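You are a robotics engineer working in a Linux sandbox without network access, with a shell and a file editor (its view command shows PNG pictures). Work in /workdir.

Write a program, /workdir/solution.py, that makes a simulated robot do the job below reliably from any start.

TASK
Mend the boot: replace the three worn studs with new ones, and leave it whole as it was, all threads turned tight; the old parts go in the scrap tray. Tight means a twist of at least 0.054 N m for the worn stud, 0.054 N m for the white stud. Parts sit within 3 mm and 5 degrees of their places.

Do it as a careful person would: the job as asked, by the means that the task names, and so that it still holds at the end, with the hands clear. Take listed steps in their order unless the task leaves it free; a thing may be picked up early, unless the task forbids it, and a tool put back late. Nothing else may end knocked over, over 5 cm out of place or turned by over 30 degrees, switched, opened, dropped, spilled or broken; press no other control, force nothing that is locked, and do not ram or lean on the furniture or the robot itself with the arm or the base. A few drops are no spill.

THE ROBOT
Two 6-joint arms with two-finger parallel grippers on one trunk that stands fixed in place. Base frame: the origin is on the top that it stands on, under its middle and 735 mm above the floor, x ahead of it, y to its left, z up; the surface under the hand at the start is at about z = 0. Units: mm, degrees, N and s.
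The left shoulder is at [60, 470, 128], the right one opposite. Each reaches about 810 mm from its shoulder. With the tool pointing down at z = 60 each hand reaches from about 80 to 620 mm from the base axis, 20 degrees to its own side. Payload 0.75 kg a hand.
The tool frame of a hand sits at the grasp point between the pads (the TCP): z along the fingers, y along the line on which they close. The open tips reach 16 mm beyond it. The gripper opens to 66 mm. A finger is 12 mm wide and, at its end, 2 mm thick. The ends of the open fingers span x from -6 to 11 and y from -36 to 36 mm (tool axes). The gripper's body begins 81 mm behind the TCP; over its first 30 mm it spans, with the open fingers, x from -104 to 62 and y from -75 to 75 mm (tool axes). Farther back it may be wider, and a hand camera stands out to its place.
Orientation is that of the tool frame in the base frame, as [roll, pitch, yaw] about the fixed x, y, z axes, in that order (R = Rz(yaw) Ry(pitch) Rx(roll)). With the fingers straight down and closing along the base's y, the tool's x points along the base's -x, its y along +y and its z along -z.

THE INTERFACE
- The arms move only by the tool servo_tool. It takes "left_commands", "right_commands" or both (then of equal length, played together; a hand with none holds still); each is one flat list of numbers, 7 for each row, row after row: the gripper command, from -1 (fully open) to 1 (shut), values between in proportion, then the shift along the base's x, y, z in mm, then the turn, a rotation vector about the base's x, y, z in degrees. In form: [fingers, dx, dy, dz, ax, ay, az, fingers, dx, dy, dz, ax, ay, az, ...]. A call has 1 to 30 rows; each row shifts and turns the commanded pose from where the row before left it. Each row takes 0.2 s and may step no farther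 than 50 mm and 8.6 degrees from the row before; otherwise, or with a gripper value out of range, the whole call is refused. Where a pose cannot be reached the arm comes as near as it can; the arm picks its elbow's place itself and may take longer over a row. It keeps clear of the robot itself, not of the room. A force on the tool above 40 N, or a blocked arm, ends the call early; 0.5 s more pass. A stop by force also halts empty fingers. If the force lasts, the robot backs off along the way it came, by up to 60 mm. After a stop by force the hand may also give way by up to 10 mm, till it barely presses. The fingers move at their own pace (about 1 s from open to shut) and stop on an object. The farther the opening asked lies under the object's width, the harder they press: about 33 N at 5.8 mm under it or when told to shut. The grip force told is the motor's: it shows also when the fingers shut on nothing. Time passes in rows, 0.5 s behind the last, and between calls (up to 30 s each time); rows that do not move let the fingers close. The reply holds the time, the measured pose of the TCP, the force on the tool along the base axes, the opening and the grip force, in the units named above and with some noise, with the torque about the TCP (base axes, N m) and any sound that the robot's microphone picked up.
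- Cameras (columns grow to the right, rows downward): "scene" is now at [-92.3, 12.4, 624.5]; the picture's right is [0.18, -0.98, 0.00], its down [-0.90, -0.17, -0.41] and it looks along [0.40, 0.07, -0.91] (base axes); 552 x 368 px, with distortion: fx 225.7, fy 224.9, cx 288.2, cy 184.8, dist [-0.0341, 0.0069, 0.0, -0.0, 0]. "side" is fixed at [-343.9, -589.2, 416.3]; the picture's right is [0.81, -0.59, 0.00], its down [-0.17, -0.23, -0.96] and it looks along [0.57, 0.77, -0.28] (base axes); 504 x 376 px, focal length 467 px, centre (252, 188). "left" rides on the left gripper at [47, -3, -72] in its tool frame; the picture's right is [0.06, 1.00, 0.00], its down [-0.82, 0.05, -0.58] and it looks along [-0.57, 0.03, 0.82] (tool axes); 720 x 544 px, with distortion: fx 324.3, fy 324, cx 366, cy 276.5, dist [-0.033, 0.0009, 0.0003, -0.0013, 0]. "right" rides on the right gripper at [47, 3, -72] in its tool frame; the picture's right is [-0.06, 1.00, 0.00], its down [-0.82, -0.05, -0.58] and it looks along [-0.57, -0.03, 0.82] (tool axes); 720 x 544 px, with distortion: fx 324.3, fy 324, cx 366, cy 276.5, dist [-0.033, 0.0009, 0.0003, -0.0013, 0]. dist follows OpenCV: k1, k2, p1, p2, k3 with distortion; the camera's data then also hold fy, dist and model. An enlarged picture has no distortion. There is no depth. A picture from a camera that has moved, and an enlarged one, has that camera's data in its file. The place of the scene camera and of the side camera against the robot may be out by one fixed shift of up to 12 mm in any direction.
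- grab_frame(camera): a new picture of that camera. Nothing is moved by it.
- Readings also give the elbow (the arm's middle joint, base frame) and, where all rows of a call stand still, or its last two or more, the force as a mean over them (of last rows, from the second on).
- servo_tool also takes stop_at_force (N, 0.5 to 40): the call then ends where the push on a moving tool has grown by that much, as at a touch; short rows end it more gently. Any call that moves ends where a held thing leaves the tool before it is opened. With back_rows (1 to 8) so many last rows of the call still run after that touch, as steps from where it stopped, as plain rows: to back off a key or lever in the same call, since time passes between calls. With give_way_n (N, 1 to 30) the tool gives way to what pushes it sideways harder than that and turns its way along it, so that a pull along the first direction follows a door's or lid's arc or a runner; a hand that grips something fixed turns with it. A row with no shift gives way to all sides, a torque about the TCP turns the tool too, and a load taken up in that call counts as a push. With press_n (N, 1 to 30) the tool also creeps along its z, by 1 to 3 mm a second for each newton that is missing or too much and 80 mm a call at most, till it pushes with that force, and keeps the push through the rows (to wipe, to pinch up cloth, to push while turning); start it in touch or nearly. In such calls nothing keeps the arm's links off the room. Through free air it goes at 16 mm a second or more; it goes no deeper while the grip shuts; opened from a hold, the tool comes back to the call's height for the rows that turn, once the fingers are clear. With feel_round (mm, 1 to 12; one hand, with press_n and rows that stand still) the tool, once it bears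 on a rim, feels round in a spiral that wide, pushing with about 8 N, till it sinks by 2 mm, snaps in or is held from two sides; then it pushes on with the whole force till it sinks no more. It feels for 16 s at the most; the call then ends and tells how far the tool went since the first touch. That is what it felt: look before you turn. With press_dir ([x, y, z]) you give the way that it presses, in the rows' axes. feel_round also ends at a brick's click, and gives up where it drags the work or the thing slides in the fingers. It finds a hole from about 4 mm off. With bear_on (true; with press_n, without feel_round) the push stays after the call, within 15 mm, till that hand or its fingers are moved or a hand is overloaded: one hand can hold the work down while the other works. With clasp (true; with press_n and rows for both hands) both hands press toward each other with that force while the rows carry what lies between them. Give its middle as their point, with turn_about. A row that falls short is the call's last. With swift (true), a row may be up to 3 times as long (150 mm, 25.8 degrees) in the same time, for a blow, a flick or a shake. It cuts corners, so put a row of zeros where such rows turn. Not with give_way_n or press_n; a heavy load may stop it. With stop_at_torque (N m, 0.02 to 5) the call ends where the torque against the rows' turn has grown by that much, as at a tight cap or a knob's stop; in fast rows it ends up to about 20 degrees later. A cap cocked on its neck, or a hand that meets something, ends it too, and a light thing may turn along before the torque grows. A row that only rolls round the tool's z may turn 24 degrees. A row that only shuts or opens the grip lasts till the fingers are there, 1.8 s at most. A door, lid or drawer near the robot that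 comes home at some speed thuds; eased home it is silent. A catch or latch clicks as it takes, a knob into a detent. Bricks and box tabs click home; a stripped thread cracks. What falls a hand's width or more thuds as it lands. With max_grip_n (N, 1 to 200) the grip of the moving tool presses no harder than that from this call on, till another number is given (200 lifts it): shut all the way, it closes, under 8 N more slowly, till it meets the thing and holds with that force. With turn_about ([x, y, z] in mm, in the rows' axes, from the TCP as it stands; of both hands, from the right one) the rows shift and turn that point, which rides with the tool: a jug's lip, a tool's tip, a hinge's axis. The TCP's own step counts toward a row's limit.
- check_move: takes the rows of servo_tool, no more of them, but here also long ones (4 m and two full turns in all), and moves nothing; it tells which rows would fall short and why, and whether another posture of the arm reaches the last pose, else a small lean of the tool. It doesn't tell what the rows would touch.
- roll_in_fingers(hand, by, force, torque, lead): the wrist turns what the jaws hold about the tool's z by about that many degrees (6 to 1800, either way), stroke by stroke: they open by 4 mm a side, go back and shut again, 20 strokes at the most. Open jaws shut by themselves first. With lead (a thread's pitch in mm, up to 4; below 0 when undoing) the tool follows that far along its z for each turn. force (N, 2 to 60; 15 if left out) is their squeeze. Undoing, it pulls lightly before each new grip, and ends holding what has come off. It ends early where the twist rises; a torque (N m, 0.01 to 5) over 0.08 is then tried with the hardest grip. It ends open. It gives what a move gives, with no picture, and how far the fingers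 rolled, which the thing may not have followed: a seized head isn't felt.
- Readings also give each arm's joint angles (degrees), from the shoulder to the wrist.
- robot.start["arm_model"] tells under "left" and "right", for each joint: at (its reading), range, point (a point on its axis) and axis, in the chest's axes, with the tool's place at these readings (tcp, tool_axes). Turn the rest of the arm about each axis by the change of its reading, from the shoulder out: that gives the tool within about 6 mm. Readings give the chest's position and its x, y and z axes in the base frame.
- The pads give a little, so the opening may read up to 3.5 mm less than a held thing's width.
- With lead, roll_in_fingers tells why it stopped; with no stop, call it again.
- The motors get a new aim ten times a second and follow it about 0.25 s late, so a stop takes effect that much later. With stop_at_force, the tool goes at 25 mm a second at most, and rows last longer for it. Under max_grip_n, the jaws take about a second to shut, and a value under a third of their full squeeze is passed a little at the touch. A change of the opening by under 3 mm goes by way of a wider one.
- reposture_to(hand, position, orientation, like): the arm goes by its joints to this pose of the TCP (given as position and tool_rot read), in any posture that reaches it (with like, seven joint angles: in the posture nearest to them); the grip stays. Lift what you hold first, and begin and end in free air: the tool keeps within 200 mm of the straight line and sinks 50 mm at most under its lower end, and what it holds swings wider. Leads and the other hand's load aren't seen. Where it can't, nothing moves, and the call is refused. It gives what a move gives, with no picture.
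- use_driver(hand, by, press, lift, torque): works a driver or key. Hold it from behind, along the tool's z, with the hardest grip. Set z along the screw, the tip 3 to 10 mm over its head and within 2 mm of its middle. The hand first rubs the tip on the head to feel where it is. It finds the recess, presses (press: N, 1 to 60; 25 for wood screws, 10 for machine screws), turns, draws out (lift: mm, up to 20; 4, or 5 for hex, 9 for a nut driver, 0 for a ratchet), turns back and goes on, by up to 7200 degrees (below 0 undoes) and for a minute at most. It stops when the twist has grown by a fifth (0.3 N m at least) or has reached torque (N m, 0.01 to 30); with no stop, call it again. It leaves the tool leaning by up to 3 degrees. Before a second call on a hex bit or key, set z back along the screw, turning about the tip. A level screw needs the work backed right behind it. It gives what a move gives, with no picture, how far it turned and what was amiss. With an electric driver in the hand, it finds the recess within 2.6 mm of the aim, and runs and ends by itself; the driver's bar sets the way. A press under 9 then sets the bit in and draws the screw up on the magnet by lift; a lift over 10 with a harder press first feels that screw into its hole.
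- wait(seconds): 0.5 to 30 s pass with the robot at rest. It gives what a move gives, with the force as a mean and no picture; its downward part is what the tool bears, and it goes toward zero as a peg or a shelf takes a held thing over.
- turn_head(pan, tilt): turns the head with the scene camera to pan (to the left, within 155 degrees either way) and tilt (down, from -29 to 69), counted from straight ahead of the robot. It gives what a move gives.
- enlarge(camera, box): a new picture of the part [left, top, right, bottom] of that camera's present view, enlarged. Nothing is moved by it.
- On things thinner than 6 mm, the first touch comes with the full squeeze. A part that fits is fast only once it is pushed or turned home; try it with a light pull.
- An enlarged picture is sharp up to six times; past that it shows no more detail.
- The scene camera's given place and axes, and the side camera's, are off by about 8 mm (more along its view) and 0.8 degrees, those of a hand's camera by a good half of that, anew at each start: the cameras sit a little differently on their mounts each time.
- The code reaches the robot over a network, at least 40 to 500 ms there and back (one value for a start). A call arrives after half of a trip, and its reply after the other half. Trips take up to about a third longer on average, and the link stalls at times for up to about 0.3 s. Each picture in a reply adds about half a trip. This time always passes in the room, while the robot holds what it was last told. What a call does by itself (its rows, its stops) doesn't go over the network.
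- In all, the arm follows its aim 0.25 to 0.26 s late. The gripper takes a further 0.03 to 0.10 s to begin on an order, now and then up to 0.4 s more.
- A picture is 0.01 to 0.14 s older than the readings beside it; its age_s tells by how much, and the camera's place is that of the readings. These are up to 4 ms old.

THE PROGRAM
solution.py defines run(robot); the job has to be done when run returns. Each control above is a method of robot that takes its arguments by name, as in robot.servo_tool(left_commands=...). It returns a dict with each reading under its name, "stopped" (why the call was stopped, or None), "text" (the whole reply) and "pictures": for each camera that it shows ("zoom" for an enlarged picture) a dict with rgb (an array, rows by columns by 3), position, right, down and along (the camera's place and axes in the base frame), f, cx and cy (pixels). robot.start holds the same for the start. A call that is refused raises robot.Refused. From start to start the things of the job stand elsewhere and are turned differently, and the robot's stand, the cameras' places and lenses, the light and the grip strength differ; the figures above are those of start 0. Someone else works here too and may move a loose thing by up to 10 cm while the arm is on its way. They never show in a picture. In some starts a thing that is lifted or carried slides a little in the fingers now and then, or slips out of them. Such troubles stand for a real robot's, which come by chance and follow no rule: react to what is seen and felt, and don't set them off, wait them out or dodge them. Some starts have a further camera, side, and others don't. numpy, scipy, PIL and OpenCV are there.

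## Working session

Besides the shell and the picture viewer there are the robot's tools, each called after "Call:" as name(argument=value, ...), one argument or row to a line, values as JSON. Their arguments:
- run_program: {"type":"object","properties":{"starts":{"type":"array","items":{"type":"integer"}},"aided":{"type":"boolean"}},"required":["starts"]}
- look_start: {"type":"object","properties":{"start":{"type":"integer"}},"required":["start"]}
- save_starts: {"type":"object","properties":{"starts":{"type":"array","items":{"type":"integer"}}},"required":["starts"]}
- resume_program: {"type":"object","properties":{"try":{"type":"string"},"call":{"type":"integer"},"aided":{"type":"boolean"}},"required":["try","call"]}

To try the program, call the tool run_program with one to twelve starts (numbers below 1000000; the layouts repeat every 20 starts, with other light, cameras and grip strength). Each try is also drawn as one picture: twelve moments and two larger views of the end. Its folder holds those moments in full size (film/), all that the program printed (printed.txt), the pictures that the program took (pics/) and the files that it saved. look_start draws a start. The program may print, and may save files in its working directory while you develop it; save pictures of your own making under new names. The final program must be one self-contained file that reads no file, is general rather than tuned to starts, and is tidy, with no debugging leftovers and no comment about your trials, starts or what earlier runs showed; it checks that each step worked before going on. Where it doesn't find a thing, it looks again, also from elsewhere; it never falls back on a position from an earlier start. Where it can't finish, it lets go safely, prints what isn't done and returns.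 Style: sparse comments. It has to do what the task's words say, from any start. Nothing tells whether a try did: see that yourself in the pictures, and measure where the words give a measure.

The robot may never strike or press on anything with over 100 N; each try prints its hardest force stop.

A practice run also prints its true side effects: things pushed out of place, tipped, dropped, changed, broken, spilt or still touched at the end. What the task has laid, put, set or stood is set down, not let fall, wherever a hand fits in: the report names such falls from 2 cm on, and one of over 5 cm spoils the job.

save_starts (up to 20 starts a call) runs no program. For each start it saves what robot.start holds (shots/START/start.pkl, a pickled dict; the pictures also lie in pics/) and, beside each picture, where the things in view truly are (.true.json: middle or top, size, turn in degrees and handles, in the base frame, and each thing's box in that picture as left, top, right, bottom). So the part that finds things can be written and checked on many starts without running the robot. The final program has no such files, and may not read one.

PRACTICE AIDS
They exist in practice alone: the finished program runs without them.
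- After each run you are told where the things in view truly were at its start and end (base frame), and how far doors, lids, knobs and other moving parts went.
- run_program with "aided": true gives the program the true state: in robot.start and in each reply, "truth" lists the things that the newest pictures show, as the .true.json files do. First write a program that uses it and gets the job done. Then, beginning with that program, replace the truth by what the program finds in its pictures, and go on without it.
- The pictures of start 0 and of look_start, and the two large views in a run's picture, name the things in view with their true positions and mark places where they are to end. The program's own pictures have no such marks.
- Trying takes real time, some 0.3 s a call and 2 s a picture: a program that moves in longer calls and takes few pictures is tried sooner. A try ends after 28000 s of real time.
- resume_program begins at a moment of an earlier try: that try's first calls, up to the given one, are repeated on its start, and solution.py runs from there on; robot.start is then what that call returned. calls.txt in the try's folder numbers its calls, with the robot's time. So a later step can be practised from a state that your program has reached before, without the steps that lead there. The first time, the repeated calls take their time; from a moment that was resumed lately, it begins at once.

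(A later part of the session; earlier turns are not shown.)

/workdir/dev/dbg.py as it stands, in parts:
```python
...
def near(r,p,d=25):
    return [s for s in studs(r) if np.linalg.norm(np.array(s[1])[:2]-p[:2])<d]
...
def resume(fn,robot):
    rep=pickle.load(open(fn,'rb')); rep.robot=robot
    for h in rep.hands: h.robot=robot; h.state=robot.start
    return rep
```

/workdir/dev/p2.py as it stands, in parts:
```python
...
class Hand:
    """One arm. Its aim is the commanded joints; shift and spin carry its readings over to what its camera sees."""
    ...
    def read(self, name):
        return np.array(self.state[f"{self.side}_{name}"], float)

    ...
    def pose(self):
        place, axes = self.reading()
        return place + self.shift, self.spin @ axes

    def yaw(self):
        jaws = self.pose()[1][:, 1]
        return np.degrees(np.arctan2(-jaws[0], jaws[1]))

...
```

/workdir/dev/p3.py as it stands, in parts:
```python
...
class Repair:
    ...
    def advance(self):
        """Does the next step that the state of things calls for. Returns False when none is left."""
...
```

Call:
run_program(
  starts=[1],
  aided=true,
)

```text
start 1: the program crashed; ended at 480 s after 282 calls; force stops 0; side effects: boot stud4 is still touched; picture: runs/019_start1/film.png
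truly, at the start (base frame, mm): white stud middle [197.0, -161.0, 31.0], turned -90.0 degrees; white stud middle [236.0, -48.0, 140.0], turned -90.0 degrees; white stud middle [178.0, 10.0, 140.0], turned -90.0 degrees; white stud middle [197.0, -208.0, 31.0], turned -90.0 degrees; white stud middle [197.0, -255.0, 31.0], turned -90.0 degrees; white stud middle [228.0, 140.0, 140.0], turned -90.0 degrees; worn stud middle [184.0, -48.0, 137.0], turned -90.0 degrees; worn stud middle [236.0, 10.0, 137.0], turned -90.0 degrees; worn stud middle [185.0, 140.0, 137.0], turned -90.0 degrees; scrap tray top [207.0, 287.0, 12.0], turned -87.0 degrees; boot stand middle [207.0, 42.0, 71.0], turned -90.0 degrees; stud block middle [197.0, -208.0, 16.0], turned -90.0 degrees; stud leaflet middle [483.0, 66.0, 133.0], turned -80.0 degrees; red work board middle [207.0, 42.0, 4.0], turned -90.0 degrees; scrap tray middle [207.0, 287.0, 19.0], turned -87.0 degrees
truly, at the end (base frame, mm): white stud middle [197.0, -161.0, 31.0], turned -90.0 degrees; white stud middle [236.0, -48.0, 140.0], turned -90.0 degrees; white stud middle [178.0, 11.0, 140.0], turned -90.0 degrees; white stud middle [197.0, -208.0, 31.0], turned -90.0 degrees; white stud middle [236.0, 10.0, 145.0], turned -68.0 degrees; white stud middle [228.0, 140.0, 140.0], turned -90.0 degrees; worn stud middle [206.0, 315.0, 20.0], turned 113.0 degrees; worn stud middle [209.0, 267.0, 21.0], turned -153.0 degrees; worn stud middle [206.0, 290.0, 21.0], turned 103.0 degrees; scrap tray top [207.0, 288.0, 12.0], turned -87.0 degrees; boot stand middle [207.0, 43.0, 71.0], turned -90.0 degrees; red work board middle [207.0, 42.0, 4.0], turned -90.0 degrees; stud leaflet middle [483.0, 66.0, 133.0], turned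 -80.0 degrees; stud block middle [197.0, -208.0, 16.0], turned -90.0 degrees; scrap tray middle [207.0, 288.0, 19.0], turned -87.0 degrees
.0, -256.0, 31.0], -91.0, 0)]
checkpoint 7 time 436.1

== step ('right', 'new') [(None, False), ('new', True), ('new', True), (None, False), (None, False), ('new', True)]
   load [-0.53  0.03 -0.47 -0.03  0.78  0.06] 0.81 [ 0.22  0.   19.78] 0.1
look right boot [-3.58 -0.81  2.95 -1.28  2.5   1.46] 0.99 -> [ 1.49 -0.58  2.52] [2.71 3.93 3.1 ]
      pic 34
   colour [-23. -90.] None [0.11 0.11 0.1 ] [ 0.72  0.57 -0.05] 0.11
   colour [ 29. -90.] new [0.78 0.8  0.77] [0.36 0.38 0.35] 0.94
   colour [-29. -32.] new [0.73 0.76 0.73] [0.87 0.9  0.93] 0.9
   colour [ 29. -32.] None [-0.   -0.03 -0.12] [ 0.52  0.35 -0.22] -0.37
   colour [-21.5  98. ] None [-0.1  -0.11 -0.15] [ 0.54  0.34 -0.37] -0.23
   colour [21.5 98. ] new [0.76 0.78 0.77] [0.8  0.83 0.84] 0.99
   load [-1.07 -0.54 -1.1  -0.08  2.01 -0.07] 0.62 [ 0.69 -0.03 20.26] 0.9
look right boot [-1.37  1.08  0.02  0.23  0.26 -0.6 ] 0.95 -> [0.12 0.5  2.54] [2.97 4.16 2.51]
      pic 35
   colour [ 29. -32.] None [-0.11 -0.11 -0.14] [ 0.59  0.42 -0.31] -0.21
   settled 1 [-0.47  1.13  2.54  0.5  -0.04  0.01]
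   load [-0.3  -0.1   0.31 -0.01  0.43 -0.03] 0.65 [ 1.58  0.5  21.39] 2.9
look right boot [-0.15 -0.26 -0.74  0.15  0.04 -0.26] 0.94 -> [-0.03  0.24  1.8 ] [3.13 4.2  2.25]
      pic 36
   settled 7 [ 1.09 -0.23 -1.97  0.08  0.4  -0.36]
   load [-1.74 -0.01 -1.48 -0.01  2.27 -0.01] 0.27 [ 1.86  0.6  21.08] 3.3
look right boot [ 0.29  0.06  0.   -0.2   0.05 -0.33] 0.94 -> [0.26 0.3  1.81] [2.94 4.25 1.91]
      pic 37
   unsettled [ 0.51 -0.09 -2.67 -0.32  0.29 -0.23] [[-0.19 -1.55 -0.53 -0.22 -0.04 -0.13]
 [ 0.1   0.53 -0.26  0.25  0.33  0.16]]
Traceback (most recent call last):
  File "/workdir/dev/p3.py", line 418, in run
    while repair.advance():
          ~~~~~~~~~~~~~~^^
  File "/workdir/dev/p3.py", line 401, in advance
    self.start_thread(carrier, empty[-1] if direct else self.relay)
    ~~~~~~~~~~~~~~~~~^^^^^^^^^^^^^^^^^^^^^^^^^^^^^^^^^^^^^^^^^^^^^^
  File "/workdir/dev/p3.py", line 311, in start_thread
    hand.settle(*pose(SHANK + 3.5, aside), 0.4, 1.3)
    ~~~~~~~~~~~^^^^^^^^^^^^^^^^^^^^^^^^^^^^^^^^^^^^^
  File "/workdir/dev/p2.py", line 250, in settle
    raise Trouble(f"the {self.side} hand does not get to its place")
p1.Trouble: the right hand does not get to its place
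```

```bash
cd /workdir; grep -v "colour\|pic " runs/019_start1/printed.txt | cut -c1-200
```

```text
mount left [ 5.15  0.54  3.51  0.08  0.   -0.15] 0.99
mount right [-0.15  1.28  4.92 -0.05  0.    0.17] 1.0
locate [[   0.47  197.     36.      0.  ]
 [   0.6   188.   -219.      3.  ]]
look right stud block [-19.64  -8.     2.09   3.36   2.58   2.98] 0.93 -> [-19.64  -8.     2.09] [3.36 2.58 2.98]
   KIND stud block [  0.  -47.1   0. ] unknown -> new
   KIND stud block [0. 0. 0.] unknown -> new
   KIND stud block [ 0.  47.1  0. ] unknown -> new
look right boot [-16.11  -7.09   0.32  -0.84   1.28  -0.05] 0.89 -> [-16.11  -7.09   2.41] [2.55 3.88 2.87]
   KIND boot [-23. -90.   0.] unknown -> worn
   KIND boot [ 29. -90.   0.] unknown -> new
   KIND boot [-29. -32.   0.] unknown -> new
   KIND boot [ 29. -32.   0.] unknown -> worn
   KIND boot [-21.5  98.    0. ] unknown -> worn
   KIND boot [21.5 98.   0. ] unknown -> new
look left boot [ 5.49 -1.01  1.08 -1.79  1.58  3.11] 0.94 -> [ 5.49 -1.01  1.08] [-1.79  1.58  3.11]

== step None [('worn', True), ('new', True), ('new', True), ('worn', True), ('worn', True), ('new', True)]
look left boot [-1.41  0.24 -0.63  0.31 -0.32  0.13] 0.92 -> [ 4.07 -0.77  0.45] [-1.5   1.25  3.24]
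   settled 2 [-0.16  0.05  2.35 -0.49 -0.02  0.13]
look left boot [-0.57  0.14  0.54 -0.02 -0.15  0.19] 0.89 -> [ 3.51 -0.62  0.98] [-1.52  1.1   3.43]
   settled 2 [ 0.7   0.5   0.32 -0.26  0.13  0.05]
look left boot [ 0.13  0.06 -0.41 -0.07 -0.02  0.35] 0.81 -> [ 3.64 -0.56  0.58] [-1.6   1.08  3.78]
   settled 1 [-0.53 -0.16  0.32 -0.36  0.56 -0.3 ]
closed 15.4 20.9 [ 0.17  0.04  0.42 -0.27  0.25 -0.3 ] 1.0 0.0 [('worn ', [236.0, 10.0, 137.0], -90.0, 0)]
stroke 264 15.4 -0.02 [-0.37  0.05 19.58] 58.2 [('worn ', [236.0, 10.0, 138.0], 173.0, 0)]
pull 0.1 15.4
   settled 0 [ 0.06  0.54 -0.95 -0.17  0.38 -0.22]
look left boot [ 0.23  0.06 -0.03 -0.06 -0.12 -0.17] 0.76 -> [ 3.87 -0.51  0.55] [-1.66  0.97  3.61]
   settled 0 [-0.16  0.5  -0.92 -0.06  0.55 -2.04]
closed 15.4 18.2 [-0.26  0.4  -1.02 -0.13  0.61 -1.64] 22.96 0.73 [('worn ', [236.0, 10.0, 138.0], 173.0, 0)]
stroke 300 15.4 -0.02 [-0.64 -0.39 21.75] 70.5 [('worn ', [236.0, 10.0, 139.0], 113.0, 0)]
pull 0.2 15.4
   settled 3 [-0.06  0.59  0.81 -0.69 -0.54  0.19]
look left boot [-0.21  0.66  0.33  0.06 -0.04 -0.01] 0.76 -> [3.66 0.15 0.88] [-1.61  0.93  3.59]
   settled 0 [ 0.14 -0.07  0.48 -0.75 -0.49  0.21]
closed 15.4 19.4 [ 0.24 -0.57  0.38 -0.89 -0.51  0.31] 24.19 1.56 [('worn ', [236.0, 10.0, 139.0], 113.0, 0)]
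stroke 301 15.4 -0.05 [-0.45  1.07 21.48] 87.0 [('worn ', [236.0, 10.0, 140.0], 54.0, 1)]
pull 0.1 15.4
   settled 0 [ 0.14 -1.17 -1.28 -0.85 -0.16 -0.01]
look left boot [ 0.23 -0.6  -0.33  0.04  0.03  0.04] 0.75 -> [ 3.9  -0.45  0.55] [-1.57  0.95  3.63]
   settled 0 [-0.09 -0.57 -0.95 -0.89 -0.18 -0.05]
closed 15.4 19.8 [ 0.11 -0.07 -0.95 -0.82 -0.24 -0.05] 24.38 2.4 [('worn ', [236.0, 10.0, 140.0], 54.0, 0)]
stroke 300 15.4 -0.0 [-0.12  0.26 23.75] 99.3 [('worn ', [236.0, 10.0, 141.0], -6.0, 1)]
pull 0.1 15.4
   settled 1 [-0.09 -0.37  0.88 -1.11 -0.11  0.09]
look left boot [-0.23 -0.03  0.28 -0.12 -0.08 -0.  ] 0.73 -> [ 3.66 -0.48  0.83] [-1.69  0.87  3.63]
   settled 0 [ 0.14 -0.34  0.6  -0.98 -0.04  0.1 ]
closed 15.4 20.0 [ 0.24 -0.04  0.5  -0.91 -0.1   0.1 ] 24.02 3.23 [('worn ', [236.0, 10.0, 141.0], -6.0, 0)]
stroke 301 15.4 -0.02 [-0.35  0.43 23.13] 112.7 [('worn ', [236.0, 10.0, 141.0], -66.0, 1)]
pull 0.1 15.4
   settled 0 [-0.16  0.26  0.03 -0.8   0.17 -0.11]
look left boot [ 0.13  0.11 -0.17 -0.   -0.   -0.05] 0.74 -> [ 3.79 -0.37  0.66] [-1.69  0.87  3.58]
   settled 0 [-0.29  0.15  0.2  -0.8   0.17 -0.06]
closed 15.4 18.6 [-0.39  0.25  0.1  -0.8   0.18  0.34] 24.51 4.07 [('worn ', [236.0, 10.0, 141.0], -66.0, 0)]
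stroke 300 15.4 0.04 [-0.52 -0.16 24.16] 125.1 [('worn ', [236.0, 10.0, 142.0], -126.0, 1)]
pull 6.7 15.4
checkpoint 1 time 128.4

== step ('left', 'worn') [('worn', True), ('new', True), ('new', True), (None, False), ('worn', True), ('new', True)]
   load [ 0.85 -0.    0.48 -0.   -0.    0.  ] 0.03 [ 0.07 -0.   19.27] -0.8
tray 0.79 215.0 291.0 3.0
scrap [216.19 269.08  39.27] 33.77 [ 0.    0.   55.74]
   settled 1 [ 0.8   2.35 -1.5   0.3   0.26 -0.02]
checkpoint 2 time 144.4

== step None [('worn', True), ('new', True), ('new', True), (None, False), ('worn', True), ('new', True)]
look left boot [ 0.86 -0.85 -0.02 -0.12  0.47 -0.58] 0.94 -> [ 4.65 -1.22  0.65] [-1.8   1.35  3.  ]
look left boot [0.05 0.37 0.43 0.34 0.4  0.08] 0.86 -> [ 4.7  -0.85  1.08] [-1.45  1.74  3.09]
   settled 4 [ 0.81 -0.37  1.82 -0.54 -0.46  1.07]
look left boot [-0.21  0.01 -0.29  0.11 -0.1   0.27] 0.82 -> [ 4.49 -0.83  0.79] [-1.34  1.63  3.36]
   settled 3 [-0.28  1.12  0.11 -0.01  0.01  0.12]
look left boot [-0.34  0.03 -0.3   0.18 -0.08  0.08] 0.75 -> [ 4.15 -0.8   0.49] [-1.16  1.54  3.45]
   settled 2 [-0.24 -0.4  -0.89 -0.53  0.18 -1.98]
closed 15.4 20.5 [-0.44  0.   -0.99 -0.43  0.17 -1.98] -2.0 0.0 [('worn ', [184.0, -48.0, 137.0], -90.0, 0)]
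stroke 257 15.4 0.01 [-0.26 -0.19 21.29] 174.6 [('worn ', [184.0, -48.0, 138.0], 167.0, 0)]
pull 0.6 15.4
   settled 1 [-0.    0.83 -0.68  0.24 -0.06  0.07]
look left boot [ 0.35  0.13  0.48 -0.42 -0.01  0.25] 0.76 -> [ 4.5  -0.67  0.97] [-1.58  1.54  3.69]
   settled 2 [-0.25 -0.1   0.34  0.31 -0.13 -0.17]
closed 15.4 20.1 [-0.15 -0.1  -1.16  0.31 -0.27 -0.17] 16.52 0.71 [('worn ', [184.0, -48.0, 138.0], 167.0, 0)]
stroke 300 15.4 -0.04 [-0.01  0.64 22.37] 191.3 [('worn ', [184.0, -48.0, 139.0], 107.0, 0)]
pull 0.1 15.4
   settled 5 [ 0.55 -0.    0.77 -0.27 -0.39  0.69]
look left boot [ 0.05  0.15 -0.01 -0.07 -0.19  0.  ] 0.74 -> [ 4.55 -0.52  0.96] [-1.66  1.35  3.69]
   settled 0 [ 0.5  -0.15  0.53 -0.19 -0.21  0.69]
closed 15.4 19.5 [ 0.1  -0.55  0.23 -0.19 -0.21  0.79] 16.68 1.3 [('worn ', [184.0, -48.0, 139.0], 106.0, 0)]
stroke 301 15.4 -0.02 [ 0.03  0.99 21.36] 210.7 [('worn ', [184.0, -48.0, 140.0], 48.0, 0)]
pull 0.0 15.4
   settled 0 [-0.7   0.15 -0.43 -0.12  0.26  0.09]
look left boot [-0.01 -0.49 -0.2  -0.07 -0.12 -0.1 ] 0.75 -> [ 4.54 -1.01  0.76] [-1.73  1.24  3.59]
   settled 1 [ 0.01  0.04 -0.73 -0.12  0.16  0.39]
closed 15.4 20.9 [-0.29  0.24 -2.63 -0.05  0.23  0.39] 17.37 2.13 [('worn ', [184.0, -48.0, 140.0], 48.0, 0)]
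stroke 300 15.4 0.04 [ 0.03 -0.2  24.96] 224.3 [('worn ', [184.0, -48.0, 141.0], -12.0, 0)]
pull 0.8 15.4
   settled 1 [-0.39  0.64  1.41 -0.82  0.06 -0.2 ]
look left boot [ 0.11 -0.05  0.41  0.01 -0.21  0.09] 0.7 -> [ 4.64 -1.06  1.17] [-1.72  1.03  3.68]
   settled 8 [ 0.29  0.08 -0.31 -0.72 -0.81  0.1 ]
closed 15.4 20.3 [-0.21  0.28 -0.21 -0.58 -0.67  0.1 ] 18.87 2.97 [('worn ', [184.0, -48.0, 141.0], -12.0, 0)]
stroke 298 15.4 0.02 [ 0.13 -0.05 23.37] 249.3 [('worn ', [184.0, -48.0, 141.0], -74.0, 1)]
pull 0.4 15.4
   settled 0 [-0.3  -0.21 -0.88 -0.9  -0.23 -0.29]
look left boot [ 0.3  -0.15 -0.24  0.02 -0.17  0.06] 0.74 -> [ 4.94 -1.21  0.94] [-1.71  0.86  3.74]
   settled 0 [-0.59 -0.06 -0.64 -0.91 -0.06 -0.35]
closed 15.4 18.7 [-1.19  0.84 -0.64 -0.56 -0.14  0.14] 16.87 3.79 [('worn ', [183.0, -48.0, 141.0], -74.0, 0)]
stroke 301 15.4 0.02 [ 1.43  0.1  29.24] 262.0 [('worn ', [185.0, -47.0, 146.0], -133.0, 2)]
pull 11.6 15.4
checkpoint 3 time 265.2

== step ('left', 'worn') [(None, False), ('new', True), ('new', True), (None, False), ('worn', True), ('new', True)]
   load [-1.86 -0.02 -0.93  0.    0.14 -0.01] 0.03 [ 0.64  0.   24.6 ] -0.5
tray 0.69 215.0 291.0 6.0
scrap [213.17 312.44  44.6 ] 63.18 [  0.     0.   -42.86]
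   settled 1 [-1.17  1.75 -2.23  0.38  0.89  0.01]
checkpoint 4 time 281.6

== step None [(None, False), ('new', True), ('new', True), (None, False), ('worn', True), ('new', True)]
look left boot [ 0.05 -0.23 -0.39  0.05  0.41 -0.49] 0.95 -> [ 4.99 -1.45  0.55] [-1.64  1.27  3.26]
look left boot [-2.6   0.77 -1.03 -0.05 -0.17  0.52] 0.86 -> [ 2.38 -0.67 -0.47] [-1.7   1.09  3.77]
   settled 2 [ 0.53  0.56 -2.43  0.42 -0.27  0.32]
look left boot [ 0.47 -0.03  0.43  0.03  0.1   0.23] 0.83 -> [ 2.85 -0.7  -0.04] [-1.67  1.19  4.  ]
   settled 3 [ 0.06 -0.41  0.44 -0.29 -0.01 -0.12]
look left boot [ 0.08 -0.11  0.51 -0.74 -0.05  0.2 ] 0.77 -> [ 2.93 -0.81  0.47] [-2.42  1.17  4.19]
   settled 0 [-0.01 -0.28  0.18  0.5   0.06 -2.3 ]
closed 15.4 18.9 [ 0.19  0.02 -0.22  0.7   0.04 -2.3 ] -2.0 0.25 [('worn ', [185.0, 140.0, 137.0], -90.0, 0)]
stroke 264 15.4 -0.04 [-0.29  0.3  20.87] 306.7 [('worn ', [185.0, 140.0, 138.0], 174.0, 0)]
pull 2.4 15.4
   settled 1 [ 0.08  0.49 -0.18  0.62 -0.08  0.  ]
look left boot [ 0.14  0.73 -0.18  0.14  0.1  -0.01] 0.74 -> [ 3.07 -0.09  0.29] [-2.27  1.26  4.19]
   settled 0 [-0.07 -0.24 -0.    0.47 -0.17  0.  ]
closed 15.4 19.2 [-0.17 -0.24 -0.2   0.47 -0.17  0.  ] 24.78 0.98 [('worn ', [185.0, 140.0, 138.0], 174.0, 0)]
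stroke 300 15.4 -0.04 [-0.14  0.93 21.49] 320.3 [('worn ', [185.0, 140.0, 139.0], 115.0, 0)]
pull 2.4 15.4
   settled 2 [ 0.23 -0.14  0.63 -0.05 -0.02 -0.  ]
look left boot [ 0.22 -0.45 -0.14  0.11  0.02 -0.05] 0.73 -> [ 3.29 -0.54  0.15] [-2.16  1.28  4.14]
   settled 0 [ 0.01  0.31  0.77 -0.16 -0.03  0.04]
closed 15.4 20.5 [-0.29  0.11  0.57 -0.24  0.03  0.04] 25.28 1.82 [('worn ', [185.0, 140.0, 139.0], 115.0, 0)]
stroke 300 15.4 -0.03 [-0.12  0.07 21.65] 335.4 [('worn ', [185.0, 140.0, 140.0], 55.0, 0)]
pull 2.3 15.4
   settled 1 [ 0.21 -0.49 -0.2  -0.14 -0.17 -0.12]
look left boot [-0.09 -0.02 -0.14  0.08  0.03 -0.  ] 0.73 -> [ 3.2  -0.56  0.01] [-2.08  1.3   4.14]
   settled 0 [ 0.3  -0.47 -0.05 -0.22 -0.19 -0.12]
closed 15.4 20.1 [ 0.4  -0.47 -0.25 -0.22 -0.19 -0.12] 25.12 2.65 [('worn ', [185.0, 140.0, 140.0], 55.0, 0)]
stroke 300 15.4 -0.04 [-0.31  0.76 23.21] 349.0 [('worn ', [185.0, 140.0, 141.0], -6.0, 1)]
pull 0.4 15.4
   settled 1 [-0.7   0.03 -0.82  0.39  0.08 -0.02]
look left boot [-0.06  0.06  0.09  0.09  0.11  0.03] 0.73 -> [ 3.15 -0.5   0.1 ] [-1.99  1.41  4.18]
   settled 0 [-0.64 -0.03 -1.16  0.29 -0.01 -0.06]
closed 15.4 19.1 [-0.54  0.07 -1.36  0.43 -0.   -0.06] 25.12 3.24 [('worn ', [185.0, 140.0, 141.0], -5.0, 0)]
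stroke 300 15.4 -0.05 [-0.57  0.02 24.8 ] 362.8 [('worn ', [185.0, 141.0, 141.0], -65.0, 1)]
pull 3.3 15.4
   settled 1 [ 0.36 -0.03 -0.93  0.29 -0.01 -0.21]
look left boot [ 0.16 -0.34 -0.19  0.05 -0.07  0.06] 0.74 -> [ 3.31 -0.84 -0.09] [-1.94  1.34  4.24]
   settled 0 [ 0.2   0.32 -0.74  0.25  0.06 -0.28]
closed 15.4 17.6 [-0.2   0.02 -0.94  0.25  0.06 -0.38] 24.97 4.07 [('worn ', [185.0, 141.0, 141.0], -65.0, 0)]
stroke 300 15.4 -0.03 [-0.01 -0.03 25.81] 376.5 [('worn ', [185.0, 140.0, 143.0], -126.0, 0)]
pull 15.1 15.4
checkpoint 5 time 379.7

== step ('left', 'worn') [(None, False), ('new', True), ('new', True), (None, False), (None, False), ('new', True)]
   load [ 0.82  0.01  0.49  0.   -0.06  0.  ] 0.03 [-0.14  0.   20.91] 0.3
tray 0.64 212.0 291.0 3.0
scrap [211.91 291.1   40.91] 39.85 [  0.     0.   -45.95]
   settled 5 [-0.2   1.44 -2.3  -2.02  0.82  1.55]
checkpoint 6 time 400.7

== step None [(None, False), ('new', True), ('new', True), (None, False), (None, False), ('new', True)]
look right stud block [-0.44  0.57 -1.28  0.5  -1.07  0.03] 0.91 -> [-0.44  0.57  1.13] [3.02 2.8  2.94]
fetch [  0.  -47.1   0. ] 63.0 0 68.86
look right stud block [ 3.79  0.1  -1.97  0.35 -0.78 -1.  ] 0.98 -> [ 3.35  0.67 -0.84] [3.37 1.98 1.97]
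   settled 2 [-0.82 -0.97 -1.76 -0.32  0.14 -0.03]
look right stud block [ 0.88 -0.55  0.45  0.4  -0.37 -0.18] 0.94 -> [ 4.23  0.12 -0.39] [3.76 1.59 1.82]
   settled 3 [-0.4   0.59  0.19  0.26  0.    0.31]
look right stud block [ 0.84  0.11 -0.05  0.21 -0.23 -0.08] 0.77 -> [ 5.07  0.23 -0.43] [3.97 1.36 1.75]
   settled 3 [-0.24  0.48 -0.17 -0.25 -0.5   1.3 ]
closed 15.4 19.7 [-0.74  0.68 -0.27 -0.25 -0.5   1.1 ] 0.0 0.0 [('white', [198.0, -256.0, 31.0], -91.0, 0)]
checkpoint 7 time 436.1

== step ('right', 'new') [(None, False), ('new', True), ('new', True), (None, False), (None, False), ('new', True)]
   load [-0.53  0.03 -0.47 -0.03  0.78  0.06] 0.81 [ 0.22  0.   19.78] 0.1
look right boot [-3.58 -0.81  2.95 -1.28  2.5   1.46] 0.99 -> [ 1.49 -0.58  2.52] [2.71 3.93 3.1 ]
   load [-1.07 -0.54 -1.1  -0.08  2.01 -0.07] 0.62 [ 0.69 -0.03 20.26] 0.9
look right boot [-1.37  1.08  0.02  0.23  0.26 -0.6 ] 0.95 -> [0.12 0.5  2.54] [2.97 4.16 2.51]
   settled 1 [-0.47  1.13  2.54  0.5  -0.04  0.01]
   load [-0.3  -0.1   0.31 -0.01  0.43 -0.03] 0.65 [ 1.58  0.5  21.39] 2.9
look right boot [-0.15 -0.26 -0.74  0.15  0.04 -0.26] 0.94 -> [-0.03  0.24  1.8 ] [3.13 4.2  2.25]
   settled 7 [ 1.09 -0.23 -1.97  0.08  0.4  -0.36]
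   load [-1.74 -0.01 -1.48 -0.01  2.27 -0.01] 0.27 [ 1.86  0.6  21.08] 3.3
look right boot [ 0.29  0.06  0.   -0.2   0.05 -0.33] 0.94 -> [0.26 0.3  1.81] [2.94 4.25 1.91]
   unsettled [ 0.51 -0.09 -2.67 -0.32  0.29 -0.23] [[-0.19 -1.55 -0.53 -0.22 -0.04 -0.13]
 [ 0.1   0.53 -0.26  0.25  0.33  0.16]]
Traceback (most recent call last):
  File "/workdir/dev/p3.py", line 418, in run
    while repair.advance():
          ~~~~~~~~~~~~~~^^
  File "/workdir/dev/p3.py", line 401, in advance
    self.start_thread(carrier, empty[-1] if direct else self.relay)
    ~~~~~~~~~~~~~~~~~^^^^^^^^^^^^^^^^^^^^^^^^^^^^^^^^^^^^^^^^^^^^^^
  File "/workdir/dev/p3.py", line 311, in start_thread
    hand.settle(*pose(SHANK + 3.5, aside), 0.4, 1.3)
    ~~~~~~~~~~~^^^^^^^^^^^^^^^^^^^^^^^^^^^^^^^^^^^^^
  File "/workdir/dev/p2.py", line 250, in settle
    raise Trouble(f"the {self.side} hand does not get to its place")
p1.Trouble: the right hand does not get to its place
```

```bash
cd /workdir; tail -32 runs/019_start1/calls.txt | cut -c1-200; python -c "
import cv2,numpy as np
ims=[cv2.imread(f'runs/019_start1/v0{i}.jpg')[130:330,230:500] for i in (33,34,35,36,37,37)]
o=np.vstack([np.hstack(ims[:2]),np.hstack(ims[2:4]),np.hstack(ims[4:])])
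cv2.imwrite('pics/a.png',cv2.resize(o,None,fx=2.4,fy=2.4,interpolation=cv2.INTER_CUBIC))"
```

```text
251 431.4 s servo_tool
252 432.8 s servo_tool
253 434.2 s servo_tool
254 436.1 s servo_tool
255 438.5 s servo_tool
256 442.0 s servo_tool
257 442.1 s grab_frame
258 445.9 s servo_tool
259 447.3 s servo_tool
260 447.4 s grab_frame
261 450.0 s servo_tool
262 450.1 s grab_frame
263 453.9 s servo_tool
264 455.3 s servo_tool
265 456.7 s servo_tool
266 458.2 s servo_tool
267 459.6 s servo_tool
268 461.0 s servo_tool
269 462.5 s servo_tool
270 462.6 s grab_frame
271 464.1 s servo_tool
272 465.5 s servo_tool
273 467.0 s servo_tool
274 468.4 s servo_tool
275 469.8 s servo_tool
276 471.2 s servo_tool
277 472.7 s servo_tool
278 474.1 s servo_tool
279 475.6 s servo_tool
280 477.0 s servo_tool
281 478.4 s servo_tool
282 479.9 s servo_tool
```

View /workdir/pics/a.png

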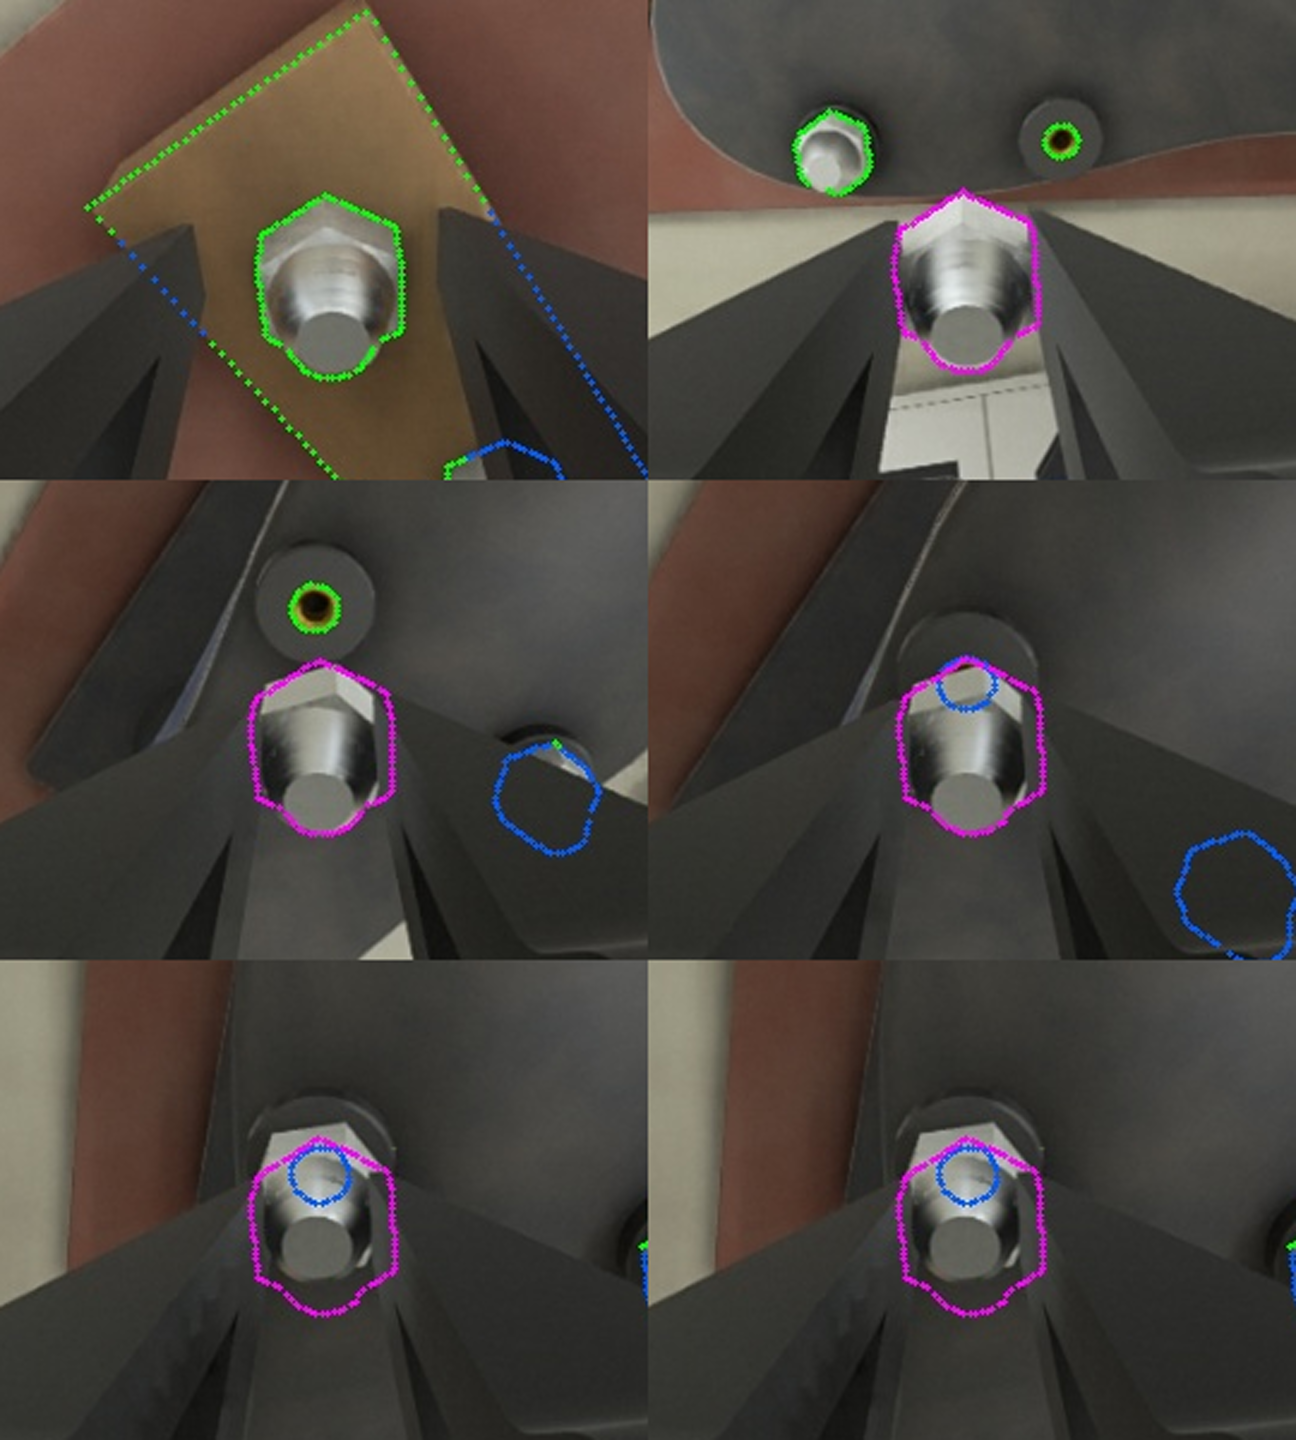

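```bash
cd /workdir; cat > solution.py <<'E'
import sys; sys.path.insert(0,'/workdir/dev')
from p3 import *
import p2
old=Hand.call
def call(self,control,**a):
    old(self,control,**a)
    p,R=self.pose(); s=near(self.state,p)
    rel=[(R.T@(np.array(x[1])-p),x[2],x[3]) for x in s if abs(x[1][2]-p[2])<40]
    print('      call',control,self.state['time'],'w',self.read('grip_width'),self.read('grip_force'),'yaw',round(self.yaw()),p,rel,[l for l in self.state['text'].split('\n') if 'sound' in l.lower() or 'slid' in l or 'slip' in l])
Hand.call=call
def run(robot):
    rep=resume('/workdir/runs/019_start1/ck07.pkl',robot)
    rep.advance()
E
```

```text
(no output)
```

Call:
resume_program(
  try="019_start1",
  call=254,
  aided=true,
)

```text
start 1: the program crashed; ended at 492 s after 35 calls; force stops 0; side effects: boot stud4 is still touched; picture: runs/020_start1/film.png
truly, at the start (base frame, mm): white stud middle [197.0, -161.0, 31.0], turned -90.0 degrees; white stud middle [236.0, -48.0, 140.0], turned -90.0 degrees; white stud middle [178.0, 10.0, 140.0], turned -90.0 degrees; white stud middle [197.0, -208.0, 31.0], turned -90.0 degrees; white stud middle [197.0, -255.0, 31.0], turned -90.0 degrees; white stud middle [228.0, 140.0, 140.0], turned -90.0 degrees; worn stud middle [184.0, -48.0, 137.0], turned -90.0 degrees; worn stud middle [236.0, 10.0, 137.0], turned -90.0 degrees; worn stud middle [185.0, 140.0, 137.0], turned -90.0 degrees; scrap tray top [207.0, 287.0, 12.0], turned -87.0 degrees; boot stand middle [207.0, 42.0, 71.0], turned -90.0 degrees; stud block middle [197.0, -208.0, 16.0], turned -90.0 degrees; stud leaflet middle [483.0, 66.0, 133.0], turned -80.0 degrees; red work board middle [207.0, 42.0, 4.0], turned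 -90.0 degrees; scrap tray middle [207.0, 287.0, 19.0], turned -87.0 degrees
truly, at the end (base frame, mm): white stud middle [197.0, -160.0, 31.0], turned -90.0 degrees; white stud middle [236.0, -46.0, 140.0], turned -90.0 degrees; white stud middle [178.0, 12.0, 140.0], turned -90.0 degrees; white stud middle [198.0, -207.0, 31.0], turned -90.0 degrees; white stud middle [236.0, 12.0, 145.0], turned -47.0 degrees; white stud middle [228.0, 142.0, 140.0], turned -90.0 degrees; worn stud middle [206.0, 315.0, 20.0], turned 113.0 degrees; worn stud middle [209.0, 267.0, 21.0], turned -153.0 degrees; worn stud middle [207.0, 291.0, 21.0], turned 103.0 degrees; scrap tray top [207.0, 288.0, 12.0], turned -87.0 degrees; boot stand middle [207.0, 44.0, 71.0], turned -90.0 degrees; red work board middle [207.0, 43.0, 4.0], turned -90.0 degrees; stud leaflet middle [483.0, 66.0, 133.0], turned -80.0 degrees; stud block middle [198.0, -207.0, 16.0], turned -90.0 degrees; scrap tray middle [207.0, 288.0, 19.0], turned -87.0 degrees
 servo_tool 477.4 w 13.1 18.6 yaw 106 [242.13  12.98 165.45] [(array([-1.8 ,  6.36, 20.39]), -46.0, 0)] []
      call servo_tool 478.9 w 13.1 18.4 yaw 106 [242.23  13.08 165.45] [(array([-2.68,  6.11, 20.34]), -46.0, 0)] []
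      call servo_tool 480.3 w 13.1 18.5 yaw 106 [242.23  13.18 165.55] [(array([-2.6 ,  6.13, 20.45]), -46.0, 0)] []
      call servo_tool 481.8 w 13.1 18.1 yaw 106 [242.13  13.48 165.55] [(array([-2.28,  5.97, 20.52]), -46.0, 0)] []
   settled 11 [-0.61  0.35 -0.88  0.07 -0.7   0.35]
      call servo_tool 483.2 w 13.1 18.6 yaw 106 [242.23  13.38 165.55] [(array([-2.43,  6.  , 20.52]), -46.0, 0)] []
      call servo_tool 484.6 w 13.1 18.1 yaw 106 [242.23  13.48 165.55] [(array([-2.41,  6.  , 20.53]), -46.0, 0)] []
pressed [-0.71  0.35 -4.38  0.41 -0.82  0.48] [('white', [236.0, 12.0, 145.0], -46.0, 0)]
      call servo_tool 487.7 w 13.1 18.1 yaw 36 [243.33  12.38 163.25] [(array([ 3.84,  3.69, 19.9 ]), -115.0, 0)] []
stroke -69 13.1 -0.02 [ 1.22  1.29 29.25] 487.7 [('white', [236.0, 12.0, 144.0], -115.0, 0)]
      call servo_tool 489.1 w 12.8 17.4 yaw 36 [243.33  12.38 163.45] [(array([ 3.89,  3.61, 20.1 ]), -115.0, 0)] []
pull 0.2 12.8
      call servo_tool 491.4 w 0.0 26.1 yaw 106 [242.83  12.68 172.45] [(array([-3.07,  5.85, 27.51]), -47.0, 0)] []
   STOP stopped in row 8 (right hand): the held thing left the tool; the commanded pose is now the measured one
      call reposture_to 492.4 w 0.0 25.4 yaw 106 [243.03  12.68 172.25] [(array([-3.07,  6.05, 27.32]), -47.0, 0)] []
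Traceback (most recent call last):
  File "solution.py", line 13, in run
    rep.advance()
    ~~~~~~~~~~~^^
  File "/workdir/dev/p3.py", line 401, in advance
    self.start_thread(carrier, empty[-1] if direct else self.relay)
    ~~~~~~~~~~~~~~~~~^^^^^^^^^^^^^^^^^^^^^^^^^^^^^^^^^^^^^^^^^^^^^^
  File "/workdir/dev/p3.py", line 327, in start_thread
    hand.travel(*pose(SHANK + 10), pace=6)
    ~~~~~~~~~~~^^^^^^^^^^^^^^^^^^^^^^^^^^^
  File "/workdir/dev/p2.py", line 204, in travel
    self.move(path)
    ~~~~~~~~~^^^^^^
  File "/workdir/dev/p2.py", line 186, in move
    raise Trouble(f"the {self.side} arm was {stopped}")
p1.Trouble: the right arm was stopped in row 8 (right hand): the held thing left the tool; the commanded pose is now the measured one
```

```bash
cd /workdir; grep -v "colour\|pic " runs/020_start1/printed.txt | cut -c1-200 | head -32
```

```text
== step ('right', 'new') [(None, False), ('new', True), ('new', True), (None, False), (None, False), ('new', True)]
      call servo_tool 438.5 w 15.4 19.2 yaw 62 [ 211.37 -263.37  201.87] [(array([ 3.57, 16.39, 14.07]), -88.0, 1)] []
      call servo_tool 441.9 w 15.4 19.2 yaw 0 [228.37  -7.97 257.57] [(array([10.36, -1.13, 11.57]), -148.0, 2)] []
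   load [-0.5   0.04 -0.34 -0.02  0.5   0.06] 0.77 [ 0.22  0.   19.78] 0.1
look right boot [-3.56 -0.53  3.18 -1.22  2.57  1.51] 0.99 -> [ 1.51 -0.3   2.75] [2.77 4.   3.15]
      call servo_tool 446.0 w 13.8 18.0 yaw 132 [240.61  11.1  210.95] [(array([-5.23,  5.75, 19.89]), -18.0, 0)] []
      call servo_tool 447.6 w 13.8 18.3 yaw 133 [240.71  11.7  201.15] [(array([-5.67,  5.48, 19.08]), -18.0, 0)] []
   load [-0.78 -0.22 -1.43 -0.11  2.39  0.02] 0.92 [ 0.69 -0.04 20.12] 0.6
look right boot [-0.96  0.77 -0.37  0.22  0.2  -0.75] 0.98 -> [0.56 0.47 2.38] [3.02 4.18 2.41]
      call servo_tool 450.2 w 13.8 18.7 yaw 131 [240.76  11.97 175.48] [(array([-4.14,  6.12, 19.35]), -19.0, 3)] []
   settled 1 [-0.05  1.03  3.    0.7  -0.21  0.3 ]
   load [ 0.17 -0.02 -0.43 -0.08  1.38 -0.01] 0.83 [ 1.24  0.16 21.57] 3.0
look right boot [-0.6  -0.33 -0.42  0.11  0.08 -0.14] 0.94 -> [-0.04  0.13  1.96] [3.14 4.26 2.27]
      call servo_tool 454.0 w 13.4 19.4 yaw 106 [241.66  11.93 164.96] [(array([-1.65,  6.72, 19.97]), -45.0, 0)] []
      call servo_tool 455.7 w 13.4 19.3 yaw 106 [241.76  11.83 164.86] [(array([-2.65,  6.44, 19.81]), -45.0, 0)] []
      call servo_tool 457.1 w 13.4 19.7 yaw 106 [241.76  11.93 164.86] [(array([-2.55,  6.47, 19.82]), -45.0, 0)] []
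      call servo_tool 458.5 w 13.4 18.8 yaw 106 [241.76  11.93 164.86] [(array([-2.27,  5.51, 19.82]), -45.0, 0)] []
      call servo_tool 460.0 w 13.4 19.1 yaw 106 [241.96  12.13 164.86] [(array([-2.02,  5.65, 19.88]), -45.0, 0)] []
      call servo_tool 461.4 w 13.4 19.2 yaw 106 [241.76  12.23 165.06] [(array([-2.03,  5.66, 20.02]), -45.0, 0)] []
      call servo_tool 462.8 w 13.4 19.0 yaw 106 [241.86  12.23 164.96] [(array([-1.98,  5.69, 19.95]), -45.0, 0)] []
      call servo_tool 464.2 w 13.4 18.6 yaw 106 [242.06  12.23 164.96] [(array([-1.96,  5.77, 19.99]), -45.0, 0)] []
      call servo_tool 465.6 w 13.1 18.9 yaw 106 [241.76  12.33 165.26] [(array([-1.98,  5.79, 20.2 ]), -45.0, 0)] []
   settled 9 [-0.15  1.36 -0.41  0.32 -0.04  0.13]
   load [ 0.31  0.06 -0.37  0.01  1.4  -0.05] 0.82 [ 0.97  0.18 21.99] 4.4
look right boot [ 0.27 -0.35 -0.31 -0.13  0.06 -0.39] 0.92 -> [ 0.23 -0.22  1.65] [3.03 4.31 1.87]
      call servo_tool 467.4 w 13.1 19.0 yaw 106 [241.83  12.48 165.35] [(array([-2.34,  5.94, 20.24]), -45.0, 0)] []
      call servo_tool 468.9 w 13.1 18.9 yaw 106 [242.03  12.78 165.35] [(array([-2.1 ,  6.18, 20.27]), -45.0, 0)] []
      call servo_tool 470.3 w 13.1 18.6 yaw 106 [242.13  12.88 165.35] [(array([-2.03,  6.19, 20.32]), -45.0, 0)] []
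      call servo_tool 471.7 w 13.1 18.9 yaw 106 [242.13  12.98 165.45] [(array([-1.95,  6.22, 20.43]), -45.0, 0)] []
      call servo_tool 473.2 w 13.1 18.5 yaw 106 [242.13  12.88 165.35] [(array([-2.03,  6.19, 20.32]), -45.0, 0)] []
      call servo_tool 474.6 w 13.1 18.7 yaw 106 [242.23  12.88 165.25] [(array([-1.98,  6.19, 20.25]), -46.0, 0)] []
```

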